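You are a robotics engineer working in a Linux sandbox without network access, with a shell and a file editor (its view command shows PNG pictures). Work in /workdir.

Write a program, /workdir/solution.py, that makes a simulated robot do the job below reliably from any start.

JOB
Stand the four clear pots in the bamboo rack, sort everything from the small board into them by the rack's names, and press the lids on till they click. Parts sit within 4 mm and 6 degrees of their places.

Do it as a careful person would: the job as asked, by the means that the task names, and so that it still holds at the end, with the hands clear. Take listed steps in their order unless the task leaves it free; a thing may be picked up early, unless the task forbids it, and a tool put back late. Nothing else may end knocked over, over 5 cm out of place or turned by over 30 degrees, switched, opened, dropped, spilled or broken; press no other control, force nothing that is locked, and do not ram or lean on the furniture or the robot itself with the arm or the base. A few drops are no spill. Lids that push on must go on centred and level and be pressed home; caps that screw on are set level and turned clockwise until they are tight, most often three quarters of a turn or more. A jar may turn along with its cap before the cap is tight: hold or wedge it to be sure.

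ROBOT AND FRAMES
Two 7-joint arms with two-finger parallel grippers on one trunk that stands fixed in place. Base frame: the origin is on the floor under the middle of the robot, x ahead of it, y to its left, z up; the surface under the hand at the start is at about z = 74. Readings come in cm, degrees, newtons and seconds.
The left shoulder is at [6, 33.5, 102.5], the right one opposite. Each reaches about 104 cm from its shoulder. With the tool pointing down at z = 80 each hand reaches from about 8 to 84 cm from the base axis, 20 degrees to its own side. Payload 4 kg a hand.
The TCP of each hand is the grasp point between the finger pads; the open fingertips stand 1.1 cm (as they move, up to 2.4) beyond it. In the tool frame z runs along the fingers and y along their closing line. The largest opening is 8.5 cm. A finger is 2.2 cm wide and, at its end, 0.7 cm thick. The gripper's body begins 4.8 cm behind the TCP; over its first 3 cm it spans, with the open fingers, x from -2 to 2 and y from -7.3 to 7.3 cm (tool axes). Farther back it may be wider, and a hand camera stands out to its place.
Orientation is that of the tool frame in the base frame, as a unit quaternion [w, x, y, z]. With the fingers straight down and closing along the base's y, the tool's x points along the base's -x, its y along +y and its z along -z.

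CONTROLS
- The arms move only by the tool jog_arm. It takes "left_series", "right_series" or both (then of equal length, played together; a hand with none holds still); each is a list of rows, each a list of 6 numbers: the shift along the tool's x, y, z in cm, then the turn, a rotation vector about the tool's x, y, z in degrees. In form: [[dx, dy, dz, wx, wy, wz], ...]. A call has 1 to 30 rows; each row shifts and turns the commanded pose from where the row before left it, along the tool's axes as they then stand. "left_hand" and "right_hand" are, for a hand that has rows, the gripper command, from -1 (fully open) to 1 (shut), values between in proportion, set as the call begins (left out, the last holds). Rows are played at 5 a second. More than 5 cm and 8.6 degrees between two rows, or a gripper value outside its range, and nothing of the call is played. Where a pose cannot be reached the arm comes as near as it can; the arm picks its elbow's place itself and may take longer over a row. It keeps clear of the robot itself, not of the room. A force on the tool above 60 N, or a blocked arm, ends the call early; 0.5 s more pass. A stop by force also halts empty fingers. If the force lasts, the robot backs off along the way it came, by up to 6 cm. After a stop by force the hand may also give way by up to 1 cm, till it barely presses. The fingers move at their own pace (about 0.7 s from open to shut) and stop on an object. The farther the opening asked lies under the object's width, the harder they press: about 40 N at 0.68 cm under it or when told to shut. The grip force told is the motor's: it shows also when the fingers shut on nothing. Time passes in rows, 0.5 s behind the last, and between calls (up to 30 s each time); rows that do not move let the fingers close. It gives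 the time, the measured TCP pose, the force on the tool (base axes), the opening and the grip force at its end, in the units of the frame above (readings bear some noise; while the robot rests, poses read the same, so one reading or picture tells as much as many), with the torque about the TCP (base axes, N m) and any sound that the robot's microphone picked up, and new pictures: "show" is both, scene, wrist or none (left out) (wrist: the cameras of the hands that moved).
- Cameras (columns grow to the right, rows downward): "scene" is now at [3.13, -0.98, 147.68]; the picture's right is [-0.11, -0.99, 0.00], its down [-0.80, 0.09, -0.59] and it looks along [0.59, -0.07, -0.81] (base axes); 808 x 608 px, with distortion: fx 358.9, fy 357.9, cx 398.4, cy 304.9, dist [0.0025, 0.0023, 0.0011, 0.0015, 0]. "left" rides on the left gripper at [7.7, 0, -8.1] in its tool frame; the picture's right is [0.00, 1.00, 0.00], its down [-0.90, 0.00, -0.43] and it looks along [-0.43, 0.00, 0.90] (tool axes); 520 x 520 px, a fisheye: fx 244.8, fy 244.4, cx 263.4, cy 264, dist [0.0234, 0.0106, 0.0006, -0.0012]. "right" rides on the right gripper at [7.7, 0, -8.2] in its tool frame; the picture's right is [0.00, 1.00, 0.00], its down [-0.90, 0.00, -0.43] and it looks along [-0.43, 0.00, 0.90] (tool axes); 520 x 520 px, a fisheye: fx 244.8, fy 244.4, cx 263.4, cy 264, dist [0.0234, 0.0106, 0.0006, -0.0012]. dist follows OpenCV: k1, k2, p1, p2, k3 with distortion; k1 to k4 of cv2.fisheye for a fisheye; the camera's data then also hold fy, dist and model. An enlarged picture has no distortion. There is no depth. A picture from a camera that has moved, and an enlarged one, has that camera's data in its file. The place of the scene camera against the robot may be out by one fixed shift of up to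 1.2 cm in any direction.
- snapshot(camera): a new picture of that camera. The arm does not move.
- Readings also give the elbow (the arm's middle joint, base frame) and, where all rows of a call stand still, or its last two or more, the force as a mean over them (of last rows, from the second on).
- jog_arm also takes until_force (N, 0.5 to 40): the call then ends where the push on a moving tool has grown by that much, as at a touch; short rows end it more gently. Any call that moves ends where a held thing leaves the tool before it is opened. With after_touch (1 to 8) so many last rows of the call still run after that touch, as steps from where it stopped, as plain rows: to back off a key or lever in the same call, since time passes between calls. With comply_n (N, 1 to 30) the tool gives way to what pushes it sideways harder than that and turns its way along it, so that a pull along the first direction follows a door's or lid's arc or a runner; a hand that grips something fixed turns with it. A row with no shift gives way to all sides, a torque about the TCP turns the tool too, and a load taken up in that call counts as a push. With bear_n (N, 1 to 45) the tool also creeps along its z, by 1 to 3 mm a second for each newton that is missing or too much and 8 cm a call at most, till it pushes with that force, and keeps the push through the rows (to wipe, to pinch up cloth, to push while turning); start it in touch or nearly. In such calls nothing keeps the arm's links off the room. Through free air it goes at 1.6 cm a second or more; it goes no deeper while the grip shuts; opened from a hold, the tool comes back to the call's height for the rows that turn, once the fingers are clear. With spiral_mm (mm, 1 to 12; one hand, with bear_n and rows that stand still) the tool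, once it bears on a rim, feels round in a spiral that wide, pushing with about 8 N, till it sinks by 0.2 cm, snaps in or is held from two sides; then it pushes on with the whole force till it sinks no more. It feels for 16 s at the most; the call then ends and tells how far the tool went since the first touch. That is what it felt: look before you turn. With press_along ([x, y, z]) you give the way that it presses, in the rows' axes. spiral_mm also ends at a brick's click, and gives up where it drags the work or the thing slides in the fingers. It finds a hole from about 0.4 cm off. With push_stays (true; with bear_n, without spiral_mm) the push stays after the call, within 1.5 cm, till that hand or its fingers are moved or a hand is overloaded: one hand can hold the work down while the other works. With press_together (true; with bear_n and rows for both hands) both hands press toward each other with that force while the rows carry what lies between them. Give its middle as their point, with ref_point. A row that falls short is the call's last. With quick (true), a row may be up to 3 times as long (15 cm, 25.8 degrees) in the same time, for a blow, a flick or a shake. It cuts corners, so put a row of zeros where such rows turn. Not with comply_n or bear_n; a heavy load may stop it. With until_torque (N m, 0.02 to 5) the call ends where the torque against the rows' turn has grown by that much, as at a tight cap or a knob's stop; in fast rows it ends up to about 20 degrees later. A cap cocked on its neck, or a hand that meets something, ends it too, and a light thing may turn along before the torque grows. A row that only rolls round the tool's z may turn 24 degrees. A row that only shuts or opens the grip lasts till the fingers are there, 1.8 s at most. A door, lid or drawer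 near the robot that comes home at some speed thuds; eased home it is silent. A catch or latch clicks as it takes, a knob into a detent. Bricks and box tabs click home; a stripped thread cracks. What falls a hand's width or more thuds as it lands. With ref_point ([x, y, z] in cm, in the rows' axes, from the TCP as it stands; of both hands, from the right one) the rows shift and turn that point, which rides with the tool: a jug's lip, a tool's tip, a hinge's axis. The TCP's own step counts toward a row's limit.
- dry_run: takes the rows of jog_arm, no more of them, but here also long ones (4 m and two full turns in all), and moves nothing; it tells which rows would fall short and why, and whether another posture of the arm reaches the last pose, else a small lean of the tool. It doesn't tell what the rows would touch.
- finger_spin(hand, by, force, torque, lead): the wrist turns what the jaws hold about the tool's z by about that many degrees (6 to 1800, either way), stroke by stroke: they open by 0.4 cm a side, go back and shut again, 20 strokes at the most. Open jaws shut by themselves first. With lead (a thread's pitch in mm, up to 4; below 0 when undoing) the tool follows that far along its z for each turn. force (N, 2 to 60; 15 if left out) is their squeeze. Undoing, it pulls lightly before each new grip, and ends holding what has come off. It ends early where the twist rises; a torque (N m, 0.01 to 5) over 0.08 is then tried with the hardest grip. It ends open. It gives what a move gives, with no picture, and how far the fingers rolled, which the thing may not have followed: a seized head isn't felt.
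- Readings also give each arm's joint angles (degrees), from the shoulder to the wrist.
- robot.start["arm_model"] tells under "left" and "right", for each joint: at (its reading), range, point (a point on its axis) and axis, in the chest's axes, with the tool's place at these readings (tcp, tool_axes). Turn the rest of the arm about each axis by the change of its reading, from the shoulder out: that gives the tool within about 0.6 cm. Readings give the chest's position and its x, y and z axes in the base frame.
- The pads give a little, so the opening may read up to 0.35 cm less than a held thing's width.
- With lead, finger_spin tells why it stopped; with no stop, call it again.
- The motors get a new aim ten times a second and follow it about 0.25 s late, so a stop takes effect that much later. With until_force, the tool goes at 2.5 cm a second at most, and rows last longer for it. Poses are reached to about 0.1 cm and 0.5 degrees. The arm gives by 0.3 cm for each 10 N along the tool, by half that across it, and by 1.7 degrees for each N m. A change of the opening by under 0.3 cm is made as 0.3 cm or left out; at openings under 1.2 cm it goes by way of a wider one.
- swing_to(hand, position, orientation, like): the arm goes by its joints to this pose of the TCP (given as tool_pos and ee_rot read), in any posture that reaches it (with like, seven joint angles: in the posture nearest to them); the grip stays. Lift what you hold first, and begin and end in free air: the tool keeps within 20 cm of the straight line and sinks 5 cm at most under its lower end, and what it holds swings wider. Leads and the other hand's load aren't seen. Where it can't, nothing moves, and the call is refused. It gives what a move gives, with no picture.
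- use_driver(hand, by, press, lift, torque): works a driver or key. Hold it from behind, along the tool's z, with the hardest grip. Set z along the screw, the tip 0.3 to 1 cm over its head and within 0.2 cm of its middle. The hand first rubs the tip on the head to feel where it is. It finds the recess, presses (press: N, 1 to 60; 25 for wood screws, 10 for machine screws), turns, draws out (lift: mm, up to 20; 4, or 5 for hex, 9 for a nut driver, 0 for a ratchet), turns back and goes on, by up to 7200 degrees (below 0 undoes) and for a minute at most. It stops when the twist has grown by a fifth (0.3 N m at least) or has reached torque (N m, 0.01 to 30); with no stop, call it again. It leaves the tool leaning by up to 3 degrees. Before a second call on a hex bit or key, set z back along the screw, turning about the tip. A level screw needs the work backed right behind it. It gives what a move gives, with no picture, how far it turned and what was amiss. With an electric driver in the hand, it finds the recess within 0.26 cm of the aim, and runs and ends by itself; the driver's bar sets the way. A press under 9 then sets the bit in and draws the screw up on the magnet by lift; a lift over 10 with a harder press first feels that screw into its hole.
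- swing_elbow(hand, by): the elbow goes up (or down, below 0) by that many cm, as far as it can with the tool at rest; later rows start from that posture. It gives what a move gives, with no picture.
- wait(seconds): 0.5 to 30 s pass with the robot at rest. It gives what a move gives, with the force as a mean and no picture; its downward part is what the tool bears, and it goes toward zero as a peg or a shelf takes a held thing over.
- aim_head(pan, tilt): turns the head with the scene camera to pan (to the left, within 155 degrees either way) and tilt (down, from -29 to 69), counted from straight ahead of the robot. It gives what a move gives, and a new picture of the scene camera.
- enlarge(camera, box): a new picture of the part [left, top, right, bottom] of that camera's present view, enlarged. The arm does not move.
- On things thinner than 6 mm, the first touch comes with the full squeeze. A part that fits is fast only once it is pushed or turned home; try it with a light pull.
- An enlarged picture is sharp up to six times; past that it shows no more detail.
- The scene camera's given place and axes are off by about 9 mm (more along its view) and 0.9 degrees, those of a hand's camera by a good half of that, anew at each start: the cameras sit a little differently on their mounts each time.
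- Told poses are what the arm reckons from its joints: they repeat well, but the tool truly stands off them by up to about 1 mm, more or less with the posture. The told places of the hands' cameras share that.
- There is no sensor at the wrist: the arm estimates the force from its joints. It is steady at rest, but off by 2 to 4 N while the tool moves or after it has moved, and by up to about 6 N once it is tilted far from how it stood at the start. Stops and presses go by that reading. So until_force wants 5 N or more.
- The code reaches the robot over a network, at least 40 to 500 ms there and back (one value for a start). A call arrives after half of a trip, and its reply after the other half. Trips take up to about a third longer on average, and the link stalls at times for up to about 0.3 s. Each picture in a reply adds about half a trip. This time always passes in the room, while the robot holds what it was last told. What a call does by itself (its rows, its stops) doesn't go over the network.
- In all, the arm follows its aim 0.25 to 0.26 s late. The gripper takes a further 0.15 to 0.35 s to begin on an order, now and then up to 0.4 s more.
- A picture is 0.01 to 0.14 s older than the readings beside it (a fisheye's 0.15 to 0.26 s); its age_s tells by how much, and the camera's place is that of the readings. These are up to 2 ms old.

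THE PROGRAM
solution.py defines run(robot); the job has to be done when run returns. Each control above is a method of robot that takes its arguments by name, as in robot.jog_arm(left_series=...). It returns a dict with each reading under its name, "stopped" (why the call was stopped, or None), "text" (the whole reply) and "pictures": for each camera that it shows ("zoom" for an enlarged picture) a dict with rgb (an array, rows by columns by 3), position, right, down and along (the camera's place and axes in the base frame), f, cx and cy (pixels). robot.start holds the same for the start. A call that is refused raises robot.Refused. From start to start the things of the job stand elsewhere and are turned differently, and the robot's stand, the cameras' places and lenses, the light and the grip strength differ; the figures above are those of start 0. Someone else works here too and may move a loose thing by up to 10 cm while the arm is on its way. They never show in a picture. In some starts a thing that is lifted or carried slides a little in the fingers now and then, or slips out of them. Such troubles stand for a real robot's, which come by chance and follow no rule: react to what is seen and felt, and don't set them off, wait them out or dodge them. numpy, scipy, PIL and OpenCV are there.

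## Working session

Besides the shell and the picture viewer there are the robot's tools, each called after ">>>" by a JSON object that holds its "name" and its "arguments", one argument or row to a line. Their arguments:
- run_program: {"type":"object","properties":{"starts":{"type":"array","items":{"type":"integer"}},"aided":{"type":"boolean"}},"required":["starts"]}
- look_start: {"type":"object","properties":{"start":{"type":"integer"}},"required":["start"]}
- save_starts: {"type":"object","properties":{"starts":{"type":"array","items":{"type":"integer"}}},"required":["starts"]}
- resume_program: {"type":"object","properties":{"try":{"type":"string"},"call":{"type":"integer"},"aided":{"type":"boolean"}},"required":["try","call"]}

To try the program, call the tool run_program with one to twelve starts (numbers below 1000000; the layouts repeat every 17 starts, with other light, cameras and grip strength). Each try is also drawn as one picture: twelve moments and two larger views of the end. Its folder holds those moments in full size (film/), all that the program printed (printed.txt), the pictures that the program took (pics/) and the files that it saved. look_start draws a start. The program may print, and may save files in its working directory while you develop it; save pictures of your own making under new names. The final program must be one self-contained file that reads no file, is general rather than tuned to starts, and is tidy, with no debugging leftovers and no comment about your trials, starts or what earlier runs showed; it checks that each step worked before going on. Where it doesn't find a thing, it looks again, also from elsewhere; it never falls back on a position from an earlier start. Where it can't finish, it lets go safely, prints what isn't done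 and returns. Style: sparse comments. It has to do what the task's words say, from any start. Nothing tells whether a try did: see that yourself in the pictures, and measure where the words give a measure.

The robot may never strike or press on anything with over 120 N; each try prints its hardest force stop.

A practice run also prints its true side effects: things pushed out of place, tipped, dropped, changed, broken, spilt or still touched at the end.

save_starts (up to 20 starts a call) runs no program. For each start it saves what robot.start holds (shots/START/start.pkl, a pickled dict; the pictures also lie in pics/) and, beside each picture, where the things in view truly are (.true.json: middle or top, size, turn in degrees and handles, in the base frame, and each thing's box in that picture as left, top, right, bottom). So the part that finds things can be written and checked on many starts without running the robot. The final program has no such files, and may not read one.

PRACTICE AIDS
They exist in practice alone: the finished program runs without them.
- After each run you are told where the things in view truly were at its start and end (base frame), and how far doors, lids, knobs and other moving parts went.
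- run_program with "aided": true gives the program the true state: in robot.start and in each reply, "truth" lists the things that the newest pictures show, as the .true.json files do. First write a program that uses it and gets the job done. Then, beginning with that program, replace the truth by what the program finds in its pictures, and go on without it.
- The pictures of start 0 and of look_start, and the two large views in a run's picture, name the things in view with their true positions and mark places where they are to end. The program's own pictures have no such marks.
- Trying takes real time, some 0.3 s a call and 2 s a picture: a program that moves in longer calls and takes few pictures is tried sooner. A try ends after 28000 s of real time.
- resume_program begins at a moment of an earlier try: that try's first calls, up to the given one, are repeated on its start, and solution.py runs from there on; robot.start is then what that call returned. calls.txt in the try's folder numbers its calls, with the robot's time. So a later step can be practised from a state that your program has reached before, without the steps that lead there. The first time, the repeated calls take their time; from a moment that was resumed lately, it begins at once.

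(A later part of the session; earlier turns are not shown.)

```bash
cd /workdir/dev && cat parts/80_job.py; cat devwrap.py oracle.py lab.py edit.py build.sh
```

```text
# ---------------------------------------------------------------- the job

class Job:
    def __init__(self, robot):
        self.link, self.world = Link(robot), World()
        self.arms = [Arm(self.link, hand) for hand in HANDS]
        self.eyes, self.planner = Eyes(self.link, self.world), Planner(self.world, self.arms)
        self.wells, self.closed, self.failures = {}, set(), Counter()

    def run(self):
        self.prepare()
        stage = "pot"
        while True:
            task = next((task for task in self.undone() if self.ready(*task) and self.failures[task] < TRIES), None)
            try:
                if stage != (task and stage_of(task[0])):
                    stage = task and stage_of(task[0])
                    self.survey()
                elif task:
                    self.do(*task)
                else:
                    return
            except Setback as setback:
                print(f"Trying again: {setback}.")
                self.failures[task] += 1
                self.recover()

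    def undone(self):
        """What is left, in order, as pairs of kind and well."""
        world = self.world
        return ([("pot", well) for well in WELLS if not world.at(well, "pot")]
                + [(kind, self.wells[kind]) for kind, count in WANTED.items() if len(world.at(self.wells[kind], kind)) < count]
                + [("lid", well) for well in WELLS if well not in self.closed])

    def ready(self, kind, well):
        return next(task for task in self.undone() if task[1] == well) == (kind, well)

    # ------------------------------------------------------------ getting about

    def prepare(self):
        for arm in self.arms:
            arm.swing(Pose(np.array(WAY_HOME[arm.hand], float), arm.home.R))
            arm.go([arm.home])
        view = self.eyes.survey()
        self.wells = read_labels(view, self.world.rack)
        self.learn_cameras(view)
        self.eyes.survey()

    def learn_cameras(self, overview):
        """Look at the pots and the rack from several sides, to find how each camera sits on its mount."""
        world, views = self.world, [overview]
        for arm in self.arms:
            for across, height, yaw, roll, pitch in (22, 19, 40, 0, 0), (11, 16, 95, 15, 0), (2, 19, 185, 0, 0), (-4, 18, 120, 0, 20):
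                p = [world.rack.p[0] - 14, world.rack.p[1] / 2 + arm.side * across, world.table + height]
                with suppress(Setback):
                    self.travel(arm, Pose(np.array(p), hand_turn(arm.side * yaw, arm.side * roll, pitch)))
                    views.append(self.eyes.look(arm))
        self.park()
        world.table += calibrate(views, [world.filled_rack(), *world.all("pot")], self.eyes.mounts)[0]

    def travel(self, arm, goal, opening=None, then=()):
        self.park(but=arm)
        stops, _ = self.planner.route(arm, arm.state, goal, max(opening or 0, arm.width), then=then)
        if not stops:
            raise Setback(f"there is no clear way for the {arm.hand} hand")
        arm.go(stops, opening)

    def park(self, but=None):
        for arm in self.arms:
            if arm is not but and arm.miss(arm.home) > 2:
                stops, _ = self.planner.route(arm, arm.state, arm.home, arm.width)
                arm.go(stops or [arm.pose.shifted(-HOVER * arm.pose.axis), arm.home])
                if np.abs(arm.state[1] - HOME[arm.hand][2]).max() > 12:
                    arm.swing(arm.home)

    def survey(self):
        self.park()
        self.eyes.survey()

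    def recover(self):
        for arm in self.arms:
            if arm.load:
                with suppress(Setback):
                    self.put_aside(arm)
            if arm.miss(arm.home) > 2:
                with suppress(Setback):
                    self.withdraw(arm, max(arm.width, arm.asked))
        with suppress(Setback):
            self.survey()

    # ------------------------------------------------------------ steps

    def do(self, kind, well):
        thing, spots = self.thing_for(kind, well), self.planner.spots_in(well, kind)
        plan = self.planner.choose(thing, spots)
        if not plan:
            spots = self.planner.resting_spots(thing)
            self.failures[kind, well] += 0.5
            self.put_aside(self.take(thing, spots, self.planner.choose(thing, spots)))
        elif kind == "pot":
            self.stand_pot(self.take(thing, spots, plan), well)
        elif kind == "lid":
            self.press_lid(self.take(thing, spots, plan), well)
        else:
            self.sort_piece(self.take(thing, spots, plan), well)

    def thing_for(self, kind, well):
        world = self.world
        if kind in WANTED:
            loose = [piece for piece in world.all(kind) if world.well_of(piece) != well]
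            if loose:
                return min(loose, key=lambda piece: flat_distance(piece.p, world.seat(well)))
        else:
            wells = [task[1] for task in self.undone() if task[0] == kind]
            loose = [thing for thing in world.all(kind) if world.well_of(thing) in (None, *wells)]
            if loose:
                costs = [[flat_distance(thing.p, world.seat(other)) ** 2 - 1e5 * (other == well) for thing in loose] for other in wells]
                return loose[dict(zip(*optimize.linear_sum_assignment(costs)))[wells.index(well)]]
        raise Setback(f"no further {kind} is in sight")

    def take(self, thing, spots, plan):
        for _ in range(3):
            if not plan:
                raise Setback(f"there is no way to take the {thing.kind}")
            arm, grasp = plan
            self.travel(arm, grasp.hover, grasp.opening, [grasp.pose])
            self.eyes.locate(self.eyes.look(arm), thing)
            plan = self.planner.choose(thing, spots, [arm])
            if plan and arm.miss(plan[1].hover) < 3.5:
                grasp = plan[1]
                break
        else:
            raise Setback(f"the {thing.kind} does not stay put")
        arm.go([grasp.hover], grasp.opening)
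        short = arm.feel(grasp.pose)
        if short > 0.8:
            raise Setback(f"the fingers met something on their way to the {thing.kind}")
        if thing.kind in WANTED:
            arm.squeeze(grasp.width, 6)
        else:
            arm.jog([STILL] * 6, 0)
        if not arm.holds() or not -0.9 < arm.width - grasp.width < 0.6:
            arm.let_go(grasp.opening)
            raise Setback(f"the fingers did not get hold of the {thing.kind}")
        arm.load = Load.of(thing, replace(grasp, pose=arm.pose, width=arm.width))
        self.world.things.remove(thing)
        return arm

    def carry(self, arm, spots):
        """Bring the load over one of the spots; returns the pose that leaves it there."""
        delivery = self.planner.delivery(arm, arm.state, arm.load, spots)
        if not delivery:
            raise Setback(f"there is no way to carry the {arm.load.thing.kind}")
        placing, stops = delivery
        arm.go(stops[:1])
        arm.go(stops[1:])
        return placing.pose

    def line_up(self, arm, well):
        """Hold a pot or lid level right over its seat; returns the pose that seats it."""
        load = arm.load
        self.carry(arm, self.planner.spots_in(well, load.thing.kind))
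        for _ in range(4):
            view = self.eyes.look(arm)
            self.eyes.check_grip(view, load)
            seat, held = self.eyes.find_seat(view, well, load), arm.pose @ load.grip
            goal = Pose(seat, align(held.axis, UP) @ held.R) @ load.grip.inverse()
            if flat_distance(held.p, seat) < 0.15 and held.tilt < 1.2:
                return goal
            arm.go([self.planner.above(load, goal)])
        raise Setback(f"the {load.thing.kind} does not line up")

    def release(self, arm):
        """Let go and back off; returns the thing where it was left."""
        thing, opening = arm.load.thing, arm.load.release
        thing.pose = arm.pose @ arm.load.grip
        self.world.things.append(thing)
        self.withdraw(arm, opening)
        return thing

    def withdraw(self, arm, opening):
        arm.let_go(opening)
        arm.go([arm.pose.raised_to(min(arm.pose.p[2] + HOVER, self.world.table + 15))])

    def put_aside(self, arm):
        goal = self.carry(arm, self.planner.resting_spots(arm.load.thing))
        arm.feel(goal.shifted(-0.3 * UP))
        self.release(arm)

    def stand_pot(self, arm, well):
        goal = self.line_up(arm, well)
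        if arm.feel(goal.shifted(-0.4 * UP)) > 0.9:
            arm.go([self.planner.above(arm.load, goal)])
            raise Setback("the pot does not go into its well")
        pot = self.release(arm)
        view = self.eyes.look(arm)
        self.eyes.check_rack(view)
        self.eyes.locate(view, pot)
        if self.world.well_of(pot) != well:
            raise Setback("the pot does not sit in its well")

    def sort_piece(self, arm, well):
        kind = arm.load.thing.kind
        goal = self.carry(arm, self.planner.spots_in(well, kind))
        before = self.world.seat(well)
        self.eyes.check_rack(self.eyes.look(arm))
        goal = goal.shifted(self.world.seat(well) - before)
        arm.go([self.planner.above(arm.load, goal)])
        if arm.feel(goal) > 2.5:
            arm.go([self.planner.above(arm.load, goal)])
            raise Setback(f"the {kind} does not go into its pot")
        piece = self.release(arm)
        piece.pose = Pose(at_height(piece.p, self.world.levels()[0] + height_of(kind)), about_z(bearing(piece.pose.R[:, 0])))
        view = self.eyes.look(arm)
        if kind == "onion":
            self.eyes.inspect(view, well)

    def press_lid(self, arm, well):
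        goal = self.line_up(arm, well)
        if arm.feel(goal.shifted(-0.4 * UP)) > 1.1:
            arm.go([self.planner.above(arm.load, goal)])
            raise Setback("the lid does not come down on its pot")
        self.link.snapped = False
        for force in 20, 32, 45:
            arm.jog([STILL] * 10, bear_n=force, press_along=(-UP @ arm.pose.R).tolist())
            if self.link.snapped:
                self.closed.add(well)
                break
        lid = self.release(arm)
        view = self.eyes.look(arm)
        self.eyes.check_rack(view)
        self.eyes.locate(view, lid)
        if self.world.well_of(lid) != well:
            self.closed.discard(well)
        if well not in self.closed:
            raise Setback("the lid did not click home")


def stage_of(kind):
    return "piece" if kind in WANTED else kind


def run(robot):
    job = Job(robot)
    job.run()
    print("Not done:", job.undone())


# ======================= development wrapper (not part of the final program)
import pickle, time, traceback, functools
np.set_printoptions(precision=2, suppress=True, linewidth=200)
LOG, NOTES, SNAPS = [], [], []
def note(*a):
    NOTES.append(f'[{len(LOG)}] ' + ' '.join(str(x) for x in a))
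def _d(x):
    if isinstance(x, Thing): return f'{x.kind}@{x.p}' + (f'tilt{x.pose.tilt:.0f}' if x.kind in ('pot', 'lid') else f'yaw{bearing(x.pose.R[:, 0]):.0f}')
    if isinstance(x, Pose):
        y, l = yaw_and_lean(x.R); return f'{x.p}y{y:.0f}' + (f'r{l[0]:.0f}p{l[1]:.0f}' if norm(l) > 1 else '')
    if isinstance(x, Option): return f'<c{x.cost:.1f} {_d(x.pose)} o{x.opening:.1f}>'
    if isinstance(x, Arm): return x.hand
    if isinstance(x, Load): return f'load({x.thing.kind} {x.grip.p})'
    if isinstance(x, (list, tuple)): return '(' + ', '.join(_d(y) for y in x) + ')'
    if isinstance(x, np.ndarray): return str(x) if x.size < 8 else '..'
    if isinstance(x, float): return f'{x:.2f}'
    if isinstance(x, View): return 'view'
    return str(x)
_call = Link.__call__
def _logged(self, control, **k):
    entry = [control, k, None]; LOG.append(entry)
    r = _call(self, control, **k)
    entry[2] = {a: ({c: {x: y for x, y in p.items() if x != 'rgb'} for c, p in b.items()} if a == 'pictures' else b) for a, b in r.items()}
    if r.get('heard'): note('HEARD', r['heard'])
    if r.get('stopped') and 'until_force' not in k: note('STOPPED', r['stopped'][:150])
    if 'out of reach' in r['text']: note('REACH', [l for l in r['text'].split('\n') if 'out of reach' in l][0][:300])
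    return r
Link.__call__ = _logged
def _true(link, kind, p):
    for n, k, r in LOG[::-1]:
        if r and r.get('pictures'):
            ts = [t for t in r.get('truth', []) if {'pot': t['name'] == 'prep pot', 'lid': 'pot lid' in t['name'], 'rack': 'rack' in t['name']}.get(kind, kind in t['name'])]
            if not ts: return ''
            t = min(ts, key=lambda t: flat_distance(t['centre'], p))
            return f"err{p[:2] - np.array(t['centre'][:2])} z{t['centre'][2]} t{t['tilt']}"
def _wrap(cls, name, after=None, snap=False):
    f = getattr(cls, name)
    @functools.wraps(f)
    def g(self, *a, **k):
        if snap:
            w = JOB.world
            SNAPS.append((len(LOG), name, pickle.dumps(dict(table=w.table, area=w.area, mounts={n: (m.error, m.gain) for n, m in JOB.eyes.mounts.items()},
                things=[(t.kind, t.p, t.pose.R) for t in [w.rack, w.board, *w.sheets, *w.things] if t],
                args=[(x.kind, x.p, x.pose.R) if isinstance(x, Thing) else (x.thing.kind, x.grip.p, x.grip.R) if isinstance(x, Load) else x for x in a if not isinstance(x, (View, Arm, list))]))))
        before = _d([x for x in a if not isinstance(x, View)])
        try: out = f(self, *a, **k)
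        except Setback as e:
            note(name, before, 'SETBACK', e); raise
        note(name, before, '->', _d(out) if out is not None else '', after(self, out, *a) if after else '')
        return out
    setattr(cls, name, g)
_arm = lambda s, o, *a: f"at {_d(s.pose)} w{s.width:.2f} gf{s.reading('gripper_force'):.0f} F{s.reading('wrist_force')} {'stop' if s.link.readings.get('stopped') else ''}"
_wrap(Arm, 'feel', _arm); _wrap(Arm, 'squeeze', _arm)
_wrap(Planner, 'choose', snap=True); _wrap(Job, 'carry', lambda s, o, arm, *a: _arm(arm, o) + f" j{arm.state[1].round()}")
_wrap(Eyes, 'survey', lambda s, o: f'table {s.world.table:.2f} ' + '; '.join(f'{_d(t)} {_true(s.link, t.kind, t.p)}' for t in [s.world.rack] + s.world.things), True)
_wrap(Eyes, 'locate', lambda s, o, v, t: f'{_d(t)} {_true(s.link, t.kind, t.p)}', True)
_wrap(Eyes, 'check_grip', lambda s, o, v, l: f"{_d(Thing(l.thing.kind, v.tool @ l.grip))} {_true(s.link, l.thing.kind, (v.tool @ l.grip).p)}", True)
_wrap(Eyes, 'find_seat', lambda s, o, *a: f"rack {_true(s.link, 'rack', s.world.rack.p)} pot {_true(s.link, 'pot', o)}", True)
_wrap(Eyes, 'inspect', lambda s, o, v, w, *a: '; '.join(f'{_d(t)} {_true(s.link, t.kind, t.p)}' for t in s.world.at(w, *WANTED)), True)
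_wrap(Job, 'learn_cameras', lambda s, o, *a: {n: m.error for n, m in s.eyes.mounts.items()})
_wrap(Job, 'do')
_init = Job.__init__
def _job(self, robot):
    global JOB; JOB = self; _init(self, robot)
Job.__init__ = _job
_run = run
def run(robot):
    t0 = time.time()
    try: _run(robot)
    except Exception: print(traceback.format_exc()[-900:])
    finally:
        print(f"calls {len(LOG)} t={JOB.link.readings['t']} real {time.time() - t0:.0f}s cpu {time.process_time():.0f}s")
        if type(robot).__name__ != 'Replay':
            open('notes.txt', 'w').write('\n'.join(NOTES) + '\n')
            pickle.dump(LOG, open('log.pkl', 'wb')); pickle.dump(SNAPS, open('snaps.pkl', 'wb'))
            pickle.dump({k: v for k, v in robot.start.items() if k != 'pictures'}, open('start.pkl', 'wb'))


# ======================= dev only: truth stands in for the close look at onions
def _truth_onions():
    r = next(r for n, k, r in LOG[::-1] if r and r.get('pictures'))
    return [Thing('onion', Pose(np.array(t['centre']))) for t in r['truth'] if 'onion' in t['name']]
_find_pieces = Eyes.find_pieces
def _oracle_pieces(self, view, area, z):
    out = _find_pieces(self, view, area, z)
    if view.fisheye:
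        out = [p for p in out if p.kind != 'onion'] + [o for o in _truth_onions() if area[0][0] < o.p[0] < area[0][1] and area[1][0] < o.p[1] < area[1][1]]
    return out
Eyes.find_pieces = _oracle_pieces
import glob, json, pickle, os, sys
import numpy as np, cv2
np.set_printoptions(precision=2, suppress=True, linewidth=170)
def source(upto='99'):
    return ''.join(open(f).read() for f in sorted(glob.glob('/workdir/dev/parts/*.py')) if os.path.basename(f)[:2] <= upto)
for f in sorted(glob.glob('/workdir/dev/parts/*.py')):
    exec(compile(open(f).read(), f, 'exec'))
def load(path):
    p = json.load(open(path[:-4] + '.json')); p['rgb'] = cv2.imread(path)[..., ::-1].copy(); return p
SURVEYS = sorted(glob.glob('/workdir/runs/01[012]_start*'), key=lambda d: int(d.split('start')[1]) % 17)
def name(d): return d.split('start')[1]
def log(d): return pickle.load(open(d + '/log.pkl', 'rb'))
def truth(d): return log(d)[2][2]['truth']
def scene(d, mount=None):
    return View(stitch([load(f) for f in sorted(glob.glob(d + '/pics/*_zoom.png'))[:3]]), mount or Mount(), 74.0)
def show(rgb, k=110):
    return np.clip(rgb * k, 0, 255).astype(np.uint8)[..., ::-1].copy()
def up(img): return np.ascontiguousarray(img[::-1, ::-1])
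def grid(ims, out, cols, labels=None, w=None):
    ims = [cv2.cvtColor(i, cv2.COLOR_GRAY2BGR) if i.ndim == 2 else i.copy() for i in ims]
    if w: ims = [cv2.resize(i, (w, i.shape[0] * w // i.shape[1]), interpolation=cv2.INTER_AREA) for i in ims]
    h, w = max(i.shape[0] for i in ims), max(i.shape[1] for i in ims)
    ims = [cv2.copyMakeBorder(i, 0, h - i.shape[0] + 2, 0, w - i.shape[1] + 2, cv2.BORDER_CONSTANT) for i in ims]
    for i, l in zip(ims, labels or []): cv2.putText(i, str(l), (3, 14), 0, 0.45, (0, 255, 255), 1)
    while len(ims) % cols: ims.append(ims[0] * 0)
    cv2.imwrite(out, np.vstack([np.hstack(ims[i:i + cols]) for i in range(0, len(ims), cols)]))
def hand_views(d, mounts, only=None):
    out = []; last = None
    for i, (n, k, r) in enumerate(log(d)):
        if 'left_tool_pos' in r: last = r
        if n == 'snapshot' and k['camera'] in HANDS:
            h = k['camera']; f = min(glob.glob(f'{d}/pics/*_{h}.png'), key=lambda f: np.linalg.norm(np.array(json.load(open(f[:-4] + '.json'))['position']) - r['pictures'][h]['position']))
            v = View(load(f), mounts[h], 74.0, Pose(np.array(last[h + '_tool_pos']), from_quaternion(last[h + '_ee_rot'])))
            v.hide_gripper(last[h + '_width']); v.file = f; out.append(v)
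    return out
def true_things(tr):
    out = []
    for t in tr:
        c = np.array(t['centre'])
        if 'pizza' in t['name'] or not any(k in t['name'] for k in ('pot', 'rack', *WANTED)): continue
        if t['name'] == 'prep pot': out.append(Thing('pot', Pose(at_height(c, t['foot_top_z'][0] + RIM_HEIGHT))))
        elif 'rack' in t['name']: out.append(Thing('rack', Pose(at_height(c, 76), about_z(t['yaw']))))
        elif 'lid' in t['name']: out.append(Thing('lid', Pose(at_height(c, t['foot_top_z'][0] + PLUG_DEPTH))))
        else: out.append(Thing([k for k in WANTED if k in t['name']][0], Pose(c, about_z(t['yaw'] + 45))))
    return out
def draw(view, things, im=None, colour=(0, 0, 255), k=1):
    im = show(view.rgb) if im is None else im
    for t in things:
        if t.kind in ('jalapeno', 'thyme', 'scallion'):
            pts = [rectangle(HALF_SIZE[t.kind][:2], 0.4)[0]]
        else: pts = [o[0] for o in outlines(t, t.pose.inverse() @ view.pose.p)]
        for q in view.project(t.pose @ np.vstack(pts)):
            cv2.circle(im, tuple(int(round(v)) for v in (q + .5) * k - .5), 0 if k == 1 else 1, colour, -1)
    return im
def calibrated(d):
    ms, th = pickle.load(open('/workdir/dev/cal.pkl', 'rb'))[d]
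    return {n: Mount(e, g) for n, (e, g) in ms.items()}, [Thing(k, Pose(p, R)) for k, p, R in th]
class Run:
    def __init__(s, d):
        s.d = d = d if d.startswith('/') else glob.glob('/workdir/runs/' + d)[0]
        s.name = os.path.basename(d).replace('_start', 's')
        s.log = pickle.load(open(d + '/log.pkl', 'rb')); s.snaps = [(n, f, pickle.loads(b)) for n, f, b in pickle.load(open(d + '/snaps.pkl', 'rb'))]
        files = {c: sorted(glob.glob(f'{d}/pics/*_{c}.png'), key=lambda f: int(os.path.basename(f).split('_')[0]))[c != 'zoom':] for c in ('left', 'right', 'scene', 'zoom')}
        s.files = {}
        for i, (n, k, r) in enumerate(s.log):
            for c in (r or {}).get('pictures', {}): s.files[i + 1] = (c, files[c].pop(0))
    def last_pic(s, n): return max(i for i in s.files if i <= n)
    def readings(s, n): return next(r for _, _, r in s.log[:n][::-1] if r and 'left_tool_pos' in r)
    def truth(s, n): return s.log[s.last_pic(n) - 1][2].get('truth', [])
    def picture(s, n): return load(s.files[s.last_pic(n)][1])
    def view(s, n, mounts, table=74.0):
        i = s.last_pic(n); c = s.files[i][0]
        if c == 'zoom': return View(stitch([load(s.files[j][1]) for j in (i - 2, i - 1, i)]), mounts['scene'], table)
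        r = s.readings(i); v = View(load(s.files[i][1]), mounts[c], table, Pose(np.array(r[c + '_tool_pos']), from_quaternion(r[c + '_ee_rot'])))
        v.hide_gripper(r[c + '_width']); v.hand = c; v.width = r[c + '_width']; return v
    def state(s, snap):
        n, f, b = snap; w = World(); w.table, w.area = b['table'], b['area']
        for k, p, R in b['things']:
            t = Thing(k, Pose(p, R))
            if k in ('rack', 'board'): setattr(w, k, t)
            elif k == 'sheet': w.sheets.append(t)
            else: w.things.append(t)
        e = Eyes(None, w); e.mounts = {c: Mount(er.copy(), g) for c, (er, g) in b['mounts'].items()}
        return w, e, b['args']
    def each(s, name):
        for snap in s.snaps:
            if snap[1] == name:
                w, e, args = s.state(snap); yield snap[0], w, e, args
def runs(*pats): return [Run(d) for p in pats for d in sorted(glob.glob('/workdir/runs/' + p)) if os.path.exists(d + '/snaps.pkl')]
def crop(v, p, half, k=3, things=(), raw=None):
    im = show(v.rgb) if raw is None else raw
    c = v.project(np.array([p]))[0].round().astype(int)
    im = cv2.resize(im, None, fx=k, fy=k, interpolation=cv2.INTER_CUBIC)
    for ts, col in things: draw(v, ts, im, col, k)
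    im = cv2.copyMakeBorder(im, *[half * k] * 4, cv2.BORDER_CONSTANT)
    c = np.clip(c, 0, v.rgb.shape[1::-1])
    return im[c[1] * k:(c[1] + 2 * half) * k, c[0] * k:(c[0] + 2 * half) * k]
import os
os.chdir('/workdir/dev/parts')
def sub(f, a, b):
    s = open(f).read(); assert s.count(a) == 1, (f, a, s.count(a)); open(f, 'w').write(s.replace(a, b))
#!/bin/bash
cd /workdir/dev
if [ "$1" = final ]; then cat parts/*.py > ../solution.py; else cat parts/*.py devwrap.py > ../solution.py; fi
python -m py_compile ../solution.py && wc -l ../solution.py
```

```bash
cd /workdir/dev && cat t11.py; echo ------; cat t12.py; echo ------; cat t9.py; echo -----; cat t14.py; ls /workdir/runs; ls /workdir/runs/015_start17 | head -20
```

```text
from lab import *
import builtins
def calib_inputs(r):
    snaps=[s for s in r.snaps if s[1]=='survey']
    w=World(); e=Eyes(None,w); e.overview=lambda: r.view(min(i for i,(c,f) in r.files.items() if c=='zoom')+2,e.mounts)
    sv=e.survey()
    hv=[r.view(i,e.mounts) for i,(c,f) in r.files.items() if c in HANDS and i<=snaps[1][0]]
    return w,e,[sv]+hv
if __name__=='__main__':
  for r in runs(sys.argv[1]):
    w,e,views=calib_inputs(r); T=true_things(r.truth(8))
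    things=[w.rack,*w.all('pot')]
    err=lambda: [ (t.p-min((u for u in T if u.kind==t.kind),key=lambda u:flat_distance(u.p,t.p)).p) for t in things]
    print(r.name,np.array(err()).round(1).tolist())
    for v in views:
        f=[fit(v,t,(1,1,.5,.5,.5,1)) for t in things]
        print('  ',' '.join(f'{x.support:.2f}/{x.shown:.2f}{(x.pose.p-t.p).round(1)}' for x,t in zip(f,things)))
    print(calibrate(views,things,e.mounts),np.array(err()).round(1).tolist())
------
from lab import *
kinds=sys.argv[1].split(','); ims=[];L=[];E=[]
for r in runs(*sys.argv[2:]):
    for n,w,e,a in r.each('locate'):
        k,p,R=a[0]
        if k not in kinds or abs(w.table-74)>0.5: continue
        v=r.view(n,e.mounts,w.table); t=min(w.all(k),key=lambda t:norm(t.p-p)); t0=Thing(k,t.pose)
        T=[u for u in true_things(r.truth(n)) if u.kind==k]; u=min(T,key=lambda u:flat_distance(u.p,p)) if T else t0
        try: e.locate(v,t); err=t.p-u.p; ok=True
        except Setback: ok=False; err=t0.p-u.p
        if ok: E.append(err)
        if not ok or norm(err[:2])>float(os.environ.get('TOL',0.35)):
            ims.append(crop(v,u.p,80,3,[([t0],(255,0,0))]+[([t],(0,0,255))]*ok)); L.append(f'{r.name} {n} {"" if ok else "LOST"} {err.round(1)}')
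E=np.array(E); print(len(E),'found; rms',np.sqrt((E**2).mean(0)),'median',np.median(np.abs(E),axis=0),len(ims),'shown')
if ims: grid(ims[:24],'m0.png',6 if len(ims)>12 else 4,L,w=320 if len(ims)>12 else 440)
------
from lab import *
import time
class FakeRobot:
    def __init__(s, d):
        s.start = pickle.load(open(f'/workdir/shots/{name(d)}/start.pkl', 'rb'))
def put(link, arm, pose, angles):
    link.readings = dict(link.readings)
    link.readings[arm.hand + '_tool_pos'] = pose.p; link.readings[arm.hand + '_ee_rot'] = to_quaternion(pose.R); link.readings[arm.hand + '_joint angles'] = angles
def home(link, arms):
    for a in arms: put(link, a, a.home, a.chain.follow(np.array(HOME[a.hand][2], float), [a.home])[0])
def desc(o):
    y, l = yaw_and_lean(o.pose.R); return f'{o.cost:.1f}/y{y:.0f}' + (f'/r{l[0]:.0f}p{l[1]:.0f}' if norm(l) > 1 else '')
for d in [SURVEYS[int(i)] for i in sys.argv[1:]] or SURVEYS:
    t0 = time.time()
    m, th = calibrated(d); v = scene(d, m['scene']); T = true_things(truth(d))
    w = World(); w.area = find_table(v, 74); w.rack = [t for t in T if t.kind == 'rack'][0]; w.board = find_board(v, w.area, 74)[0]
    w.sheets = find_sheets(v, ((w.rack.p[0] + 3, 100), (w.area[1][0], 85)), 74)
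    w.things = [t for t in T if t.kind != 'rack']
    G = find_greens(v, w.area, 74)
    for t in w.all('jalapeno', 'thyme', 'scallion'):
        g = min(G, key=lambda g: flat_distance(g.p, t.p)); t.pose = Pose(t.p, g.pose.R)
    link = Link(FakeRobot(d)); arms = [Arm(link, h) for h in HANDS]; pl = Planner(w, arms)
    tasks = [(t, i) for i, t in enumerate(sorted(w.all('pot'), key=lambda t: -t.p[1]))]
    tasks += [(t, i) for i, k in enumerate(WANTED) for t in w.all(k)]
    tasks += [(t, i) for i, t in enumerate(sorted(w.all('lid'), key=lambda t: -t.p[1] - 0.5 * t.p[0]))]
    out = []
    for t, well in tasks:
        s = f'{t.kind[:3]}{well}:'
        for attempt in range(2):
            home(link, arms)
            spots = pl.spots_in(well, t.kind); c = pl.choose(t, spots); relay = c is None
            if relay: spots = pl.resting_spots(t); c = pl.choose(t, spots); s += 'RELAY '
            if c is None: s += 'FAIL'; break
            arm, g = c
            _, st = pl.route(arm, arm.state, g.hover, g.opening, then=[g.pose]); load = Load.of(t, g)
            p, stops = pl.delivery(arm, st, load, spots)
            t.pose = p.pose @ load.grip
            s += f'{arm.hand[0].upper()} {desc(g)}>{desc(p)} n{len(stops)}'
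            if t.kind in WANTED:
                z = w.ground(t.p) + height_of(t.kind); s += f' d{t.p[2] - z:.1f} '
                t.pose = Pose(at_height(t.p, z), about_z(bearing(t.pose.R[:, 0])))
            if not relay: break
        out.append(s)
    print(int(name(d)) % 17, f'{time.time() - t0:.0f}s', ' | '.join(out), flush=True)
-----
from lab import *
ims=[];L=[]
for r in runs(*sys.argv[1:]):
    last=-9
    for n,w,e,a in r.each('check_grip'):
        first=n-last>2; last=n
        if a[0][0]!='pot' or not first: continue
        v=r.view(n,e.mounts,w.table); g=Pose(a[0][1],a[0][2]); pose=v.tool@g
        u=min((x for x in r.truth(n) if x['name']=='prep pot'),key=lambda x:norm(np.array(x['centre'])-pose.p))
        ld=Load(Thing('pot',pose),g,.5)
        try: e.check_grip(v,ld)
        except Setback: print('LOST')
        pose=v.tool@ld.grip; s=np.array([1,np.sign(g.p[1]),1]); inv=v.tool.inverse()
        print(r.name,n,'w',v.width,'nominal',g@(-2.6*UP)*s,'true',inv@u['centre']*s,u['tilt'],'est',ld.grip@(-2.6*UP)*s,f'{pose.tilt:.1f}',np.degrees(v.tool.R.T@(pose.axis-UP))[:2]*s[:2])
        t=Thing('pot',pose,(Thing('foot',Pose(-RIM_HEIGHT*UP)),)); ims.append(crop(v,t.p-2*UP,115,2,[([t],(0,0,255))])); L.append(f'{r.name} {n}')
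grid(ims[:20],'m0.png',5,L,w=380)
002_start0
003_start11
004_start0
005_start0
006_start0
008_start0
009_start0
010_start0
010_start11
010_start12
011_start18
011_start19
011_start20
011_start21
011_start22
011_start23
011_start24
012_start25
012_start26
012_start27
012_start30
012_start31
012_start32
012_start33
013_start0
014_start0
015_start17
015_start18
015_start28
015_start29
calls.txt
film
film.png
log.pkl
notes.txt
pics
printed.txt
snaps.pkl
solution.py
start.pkl
```

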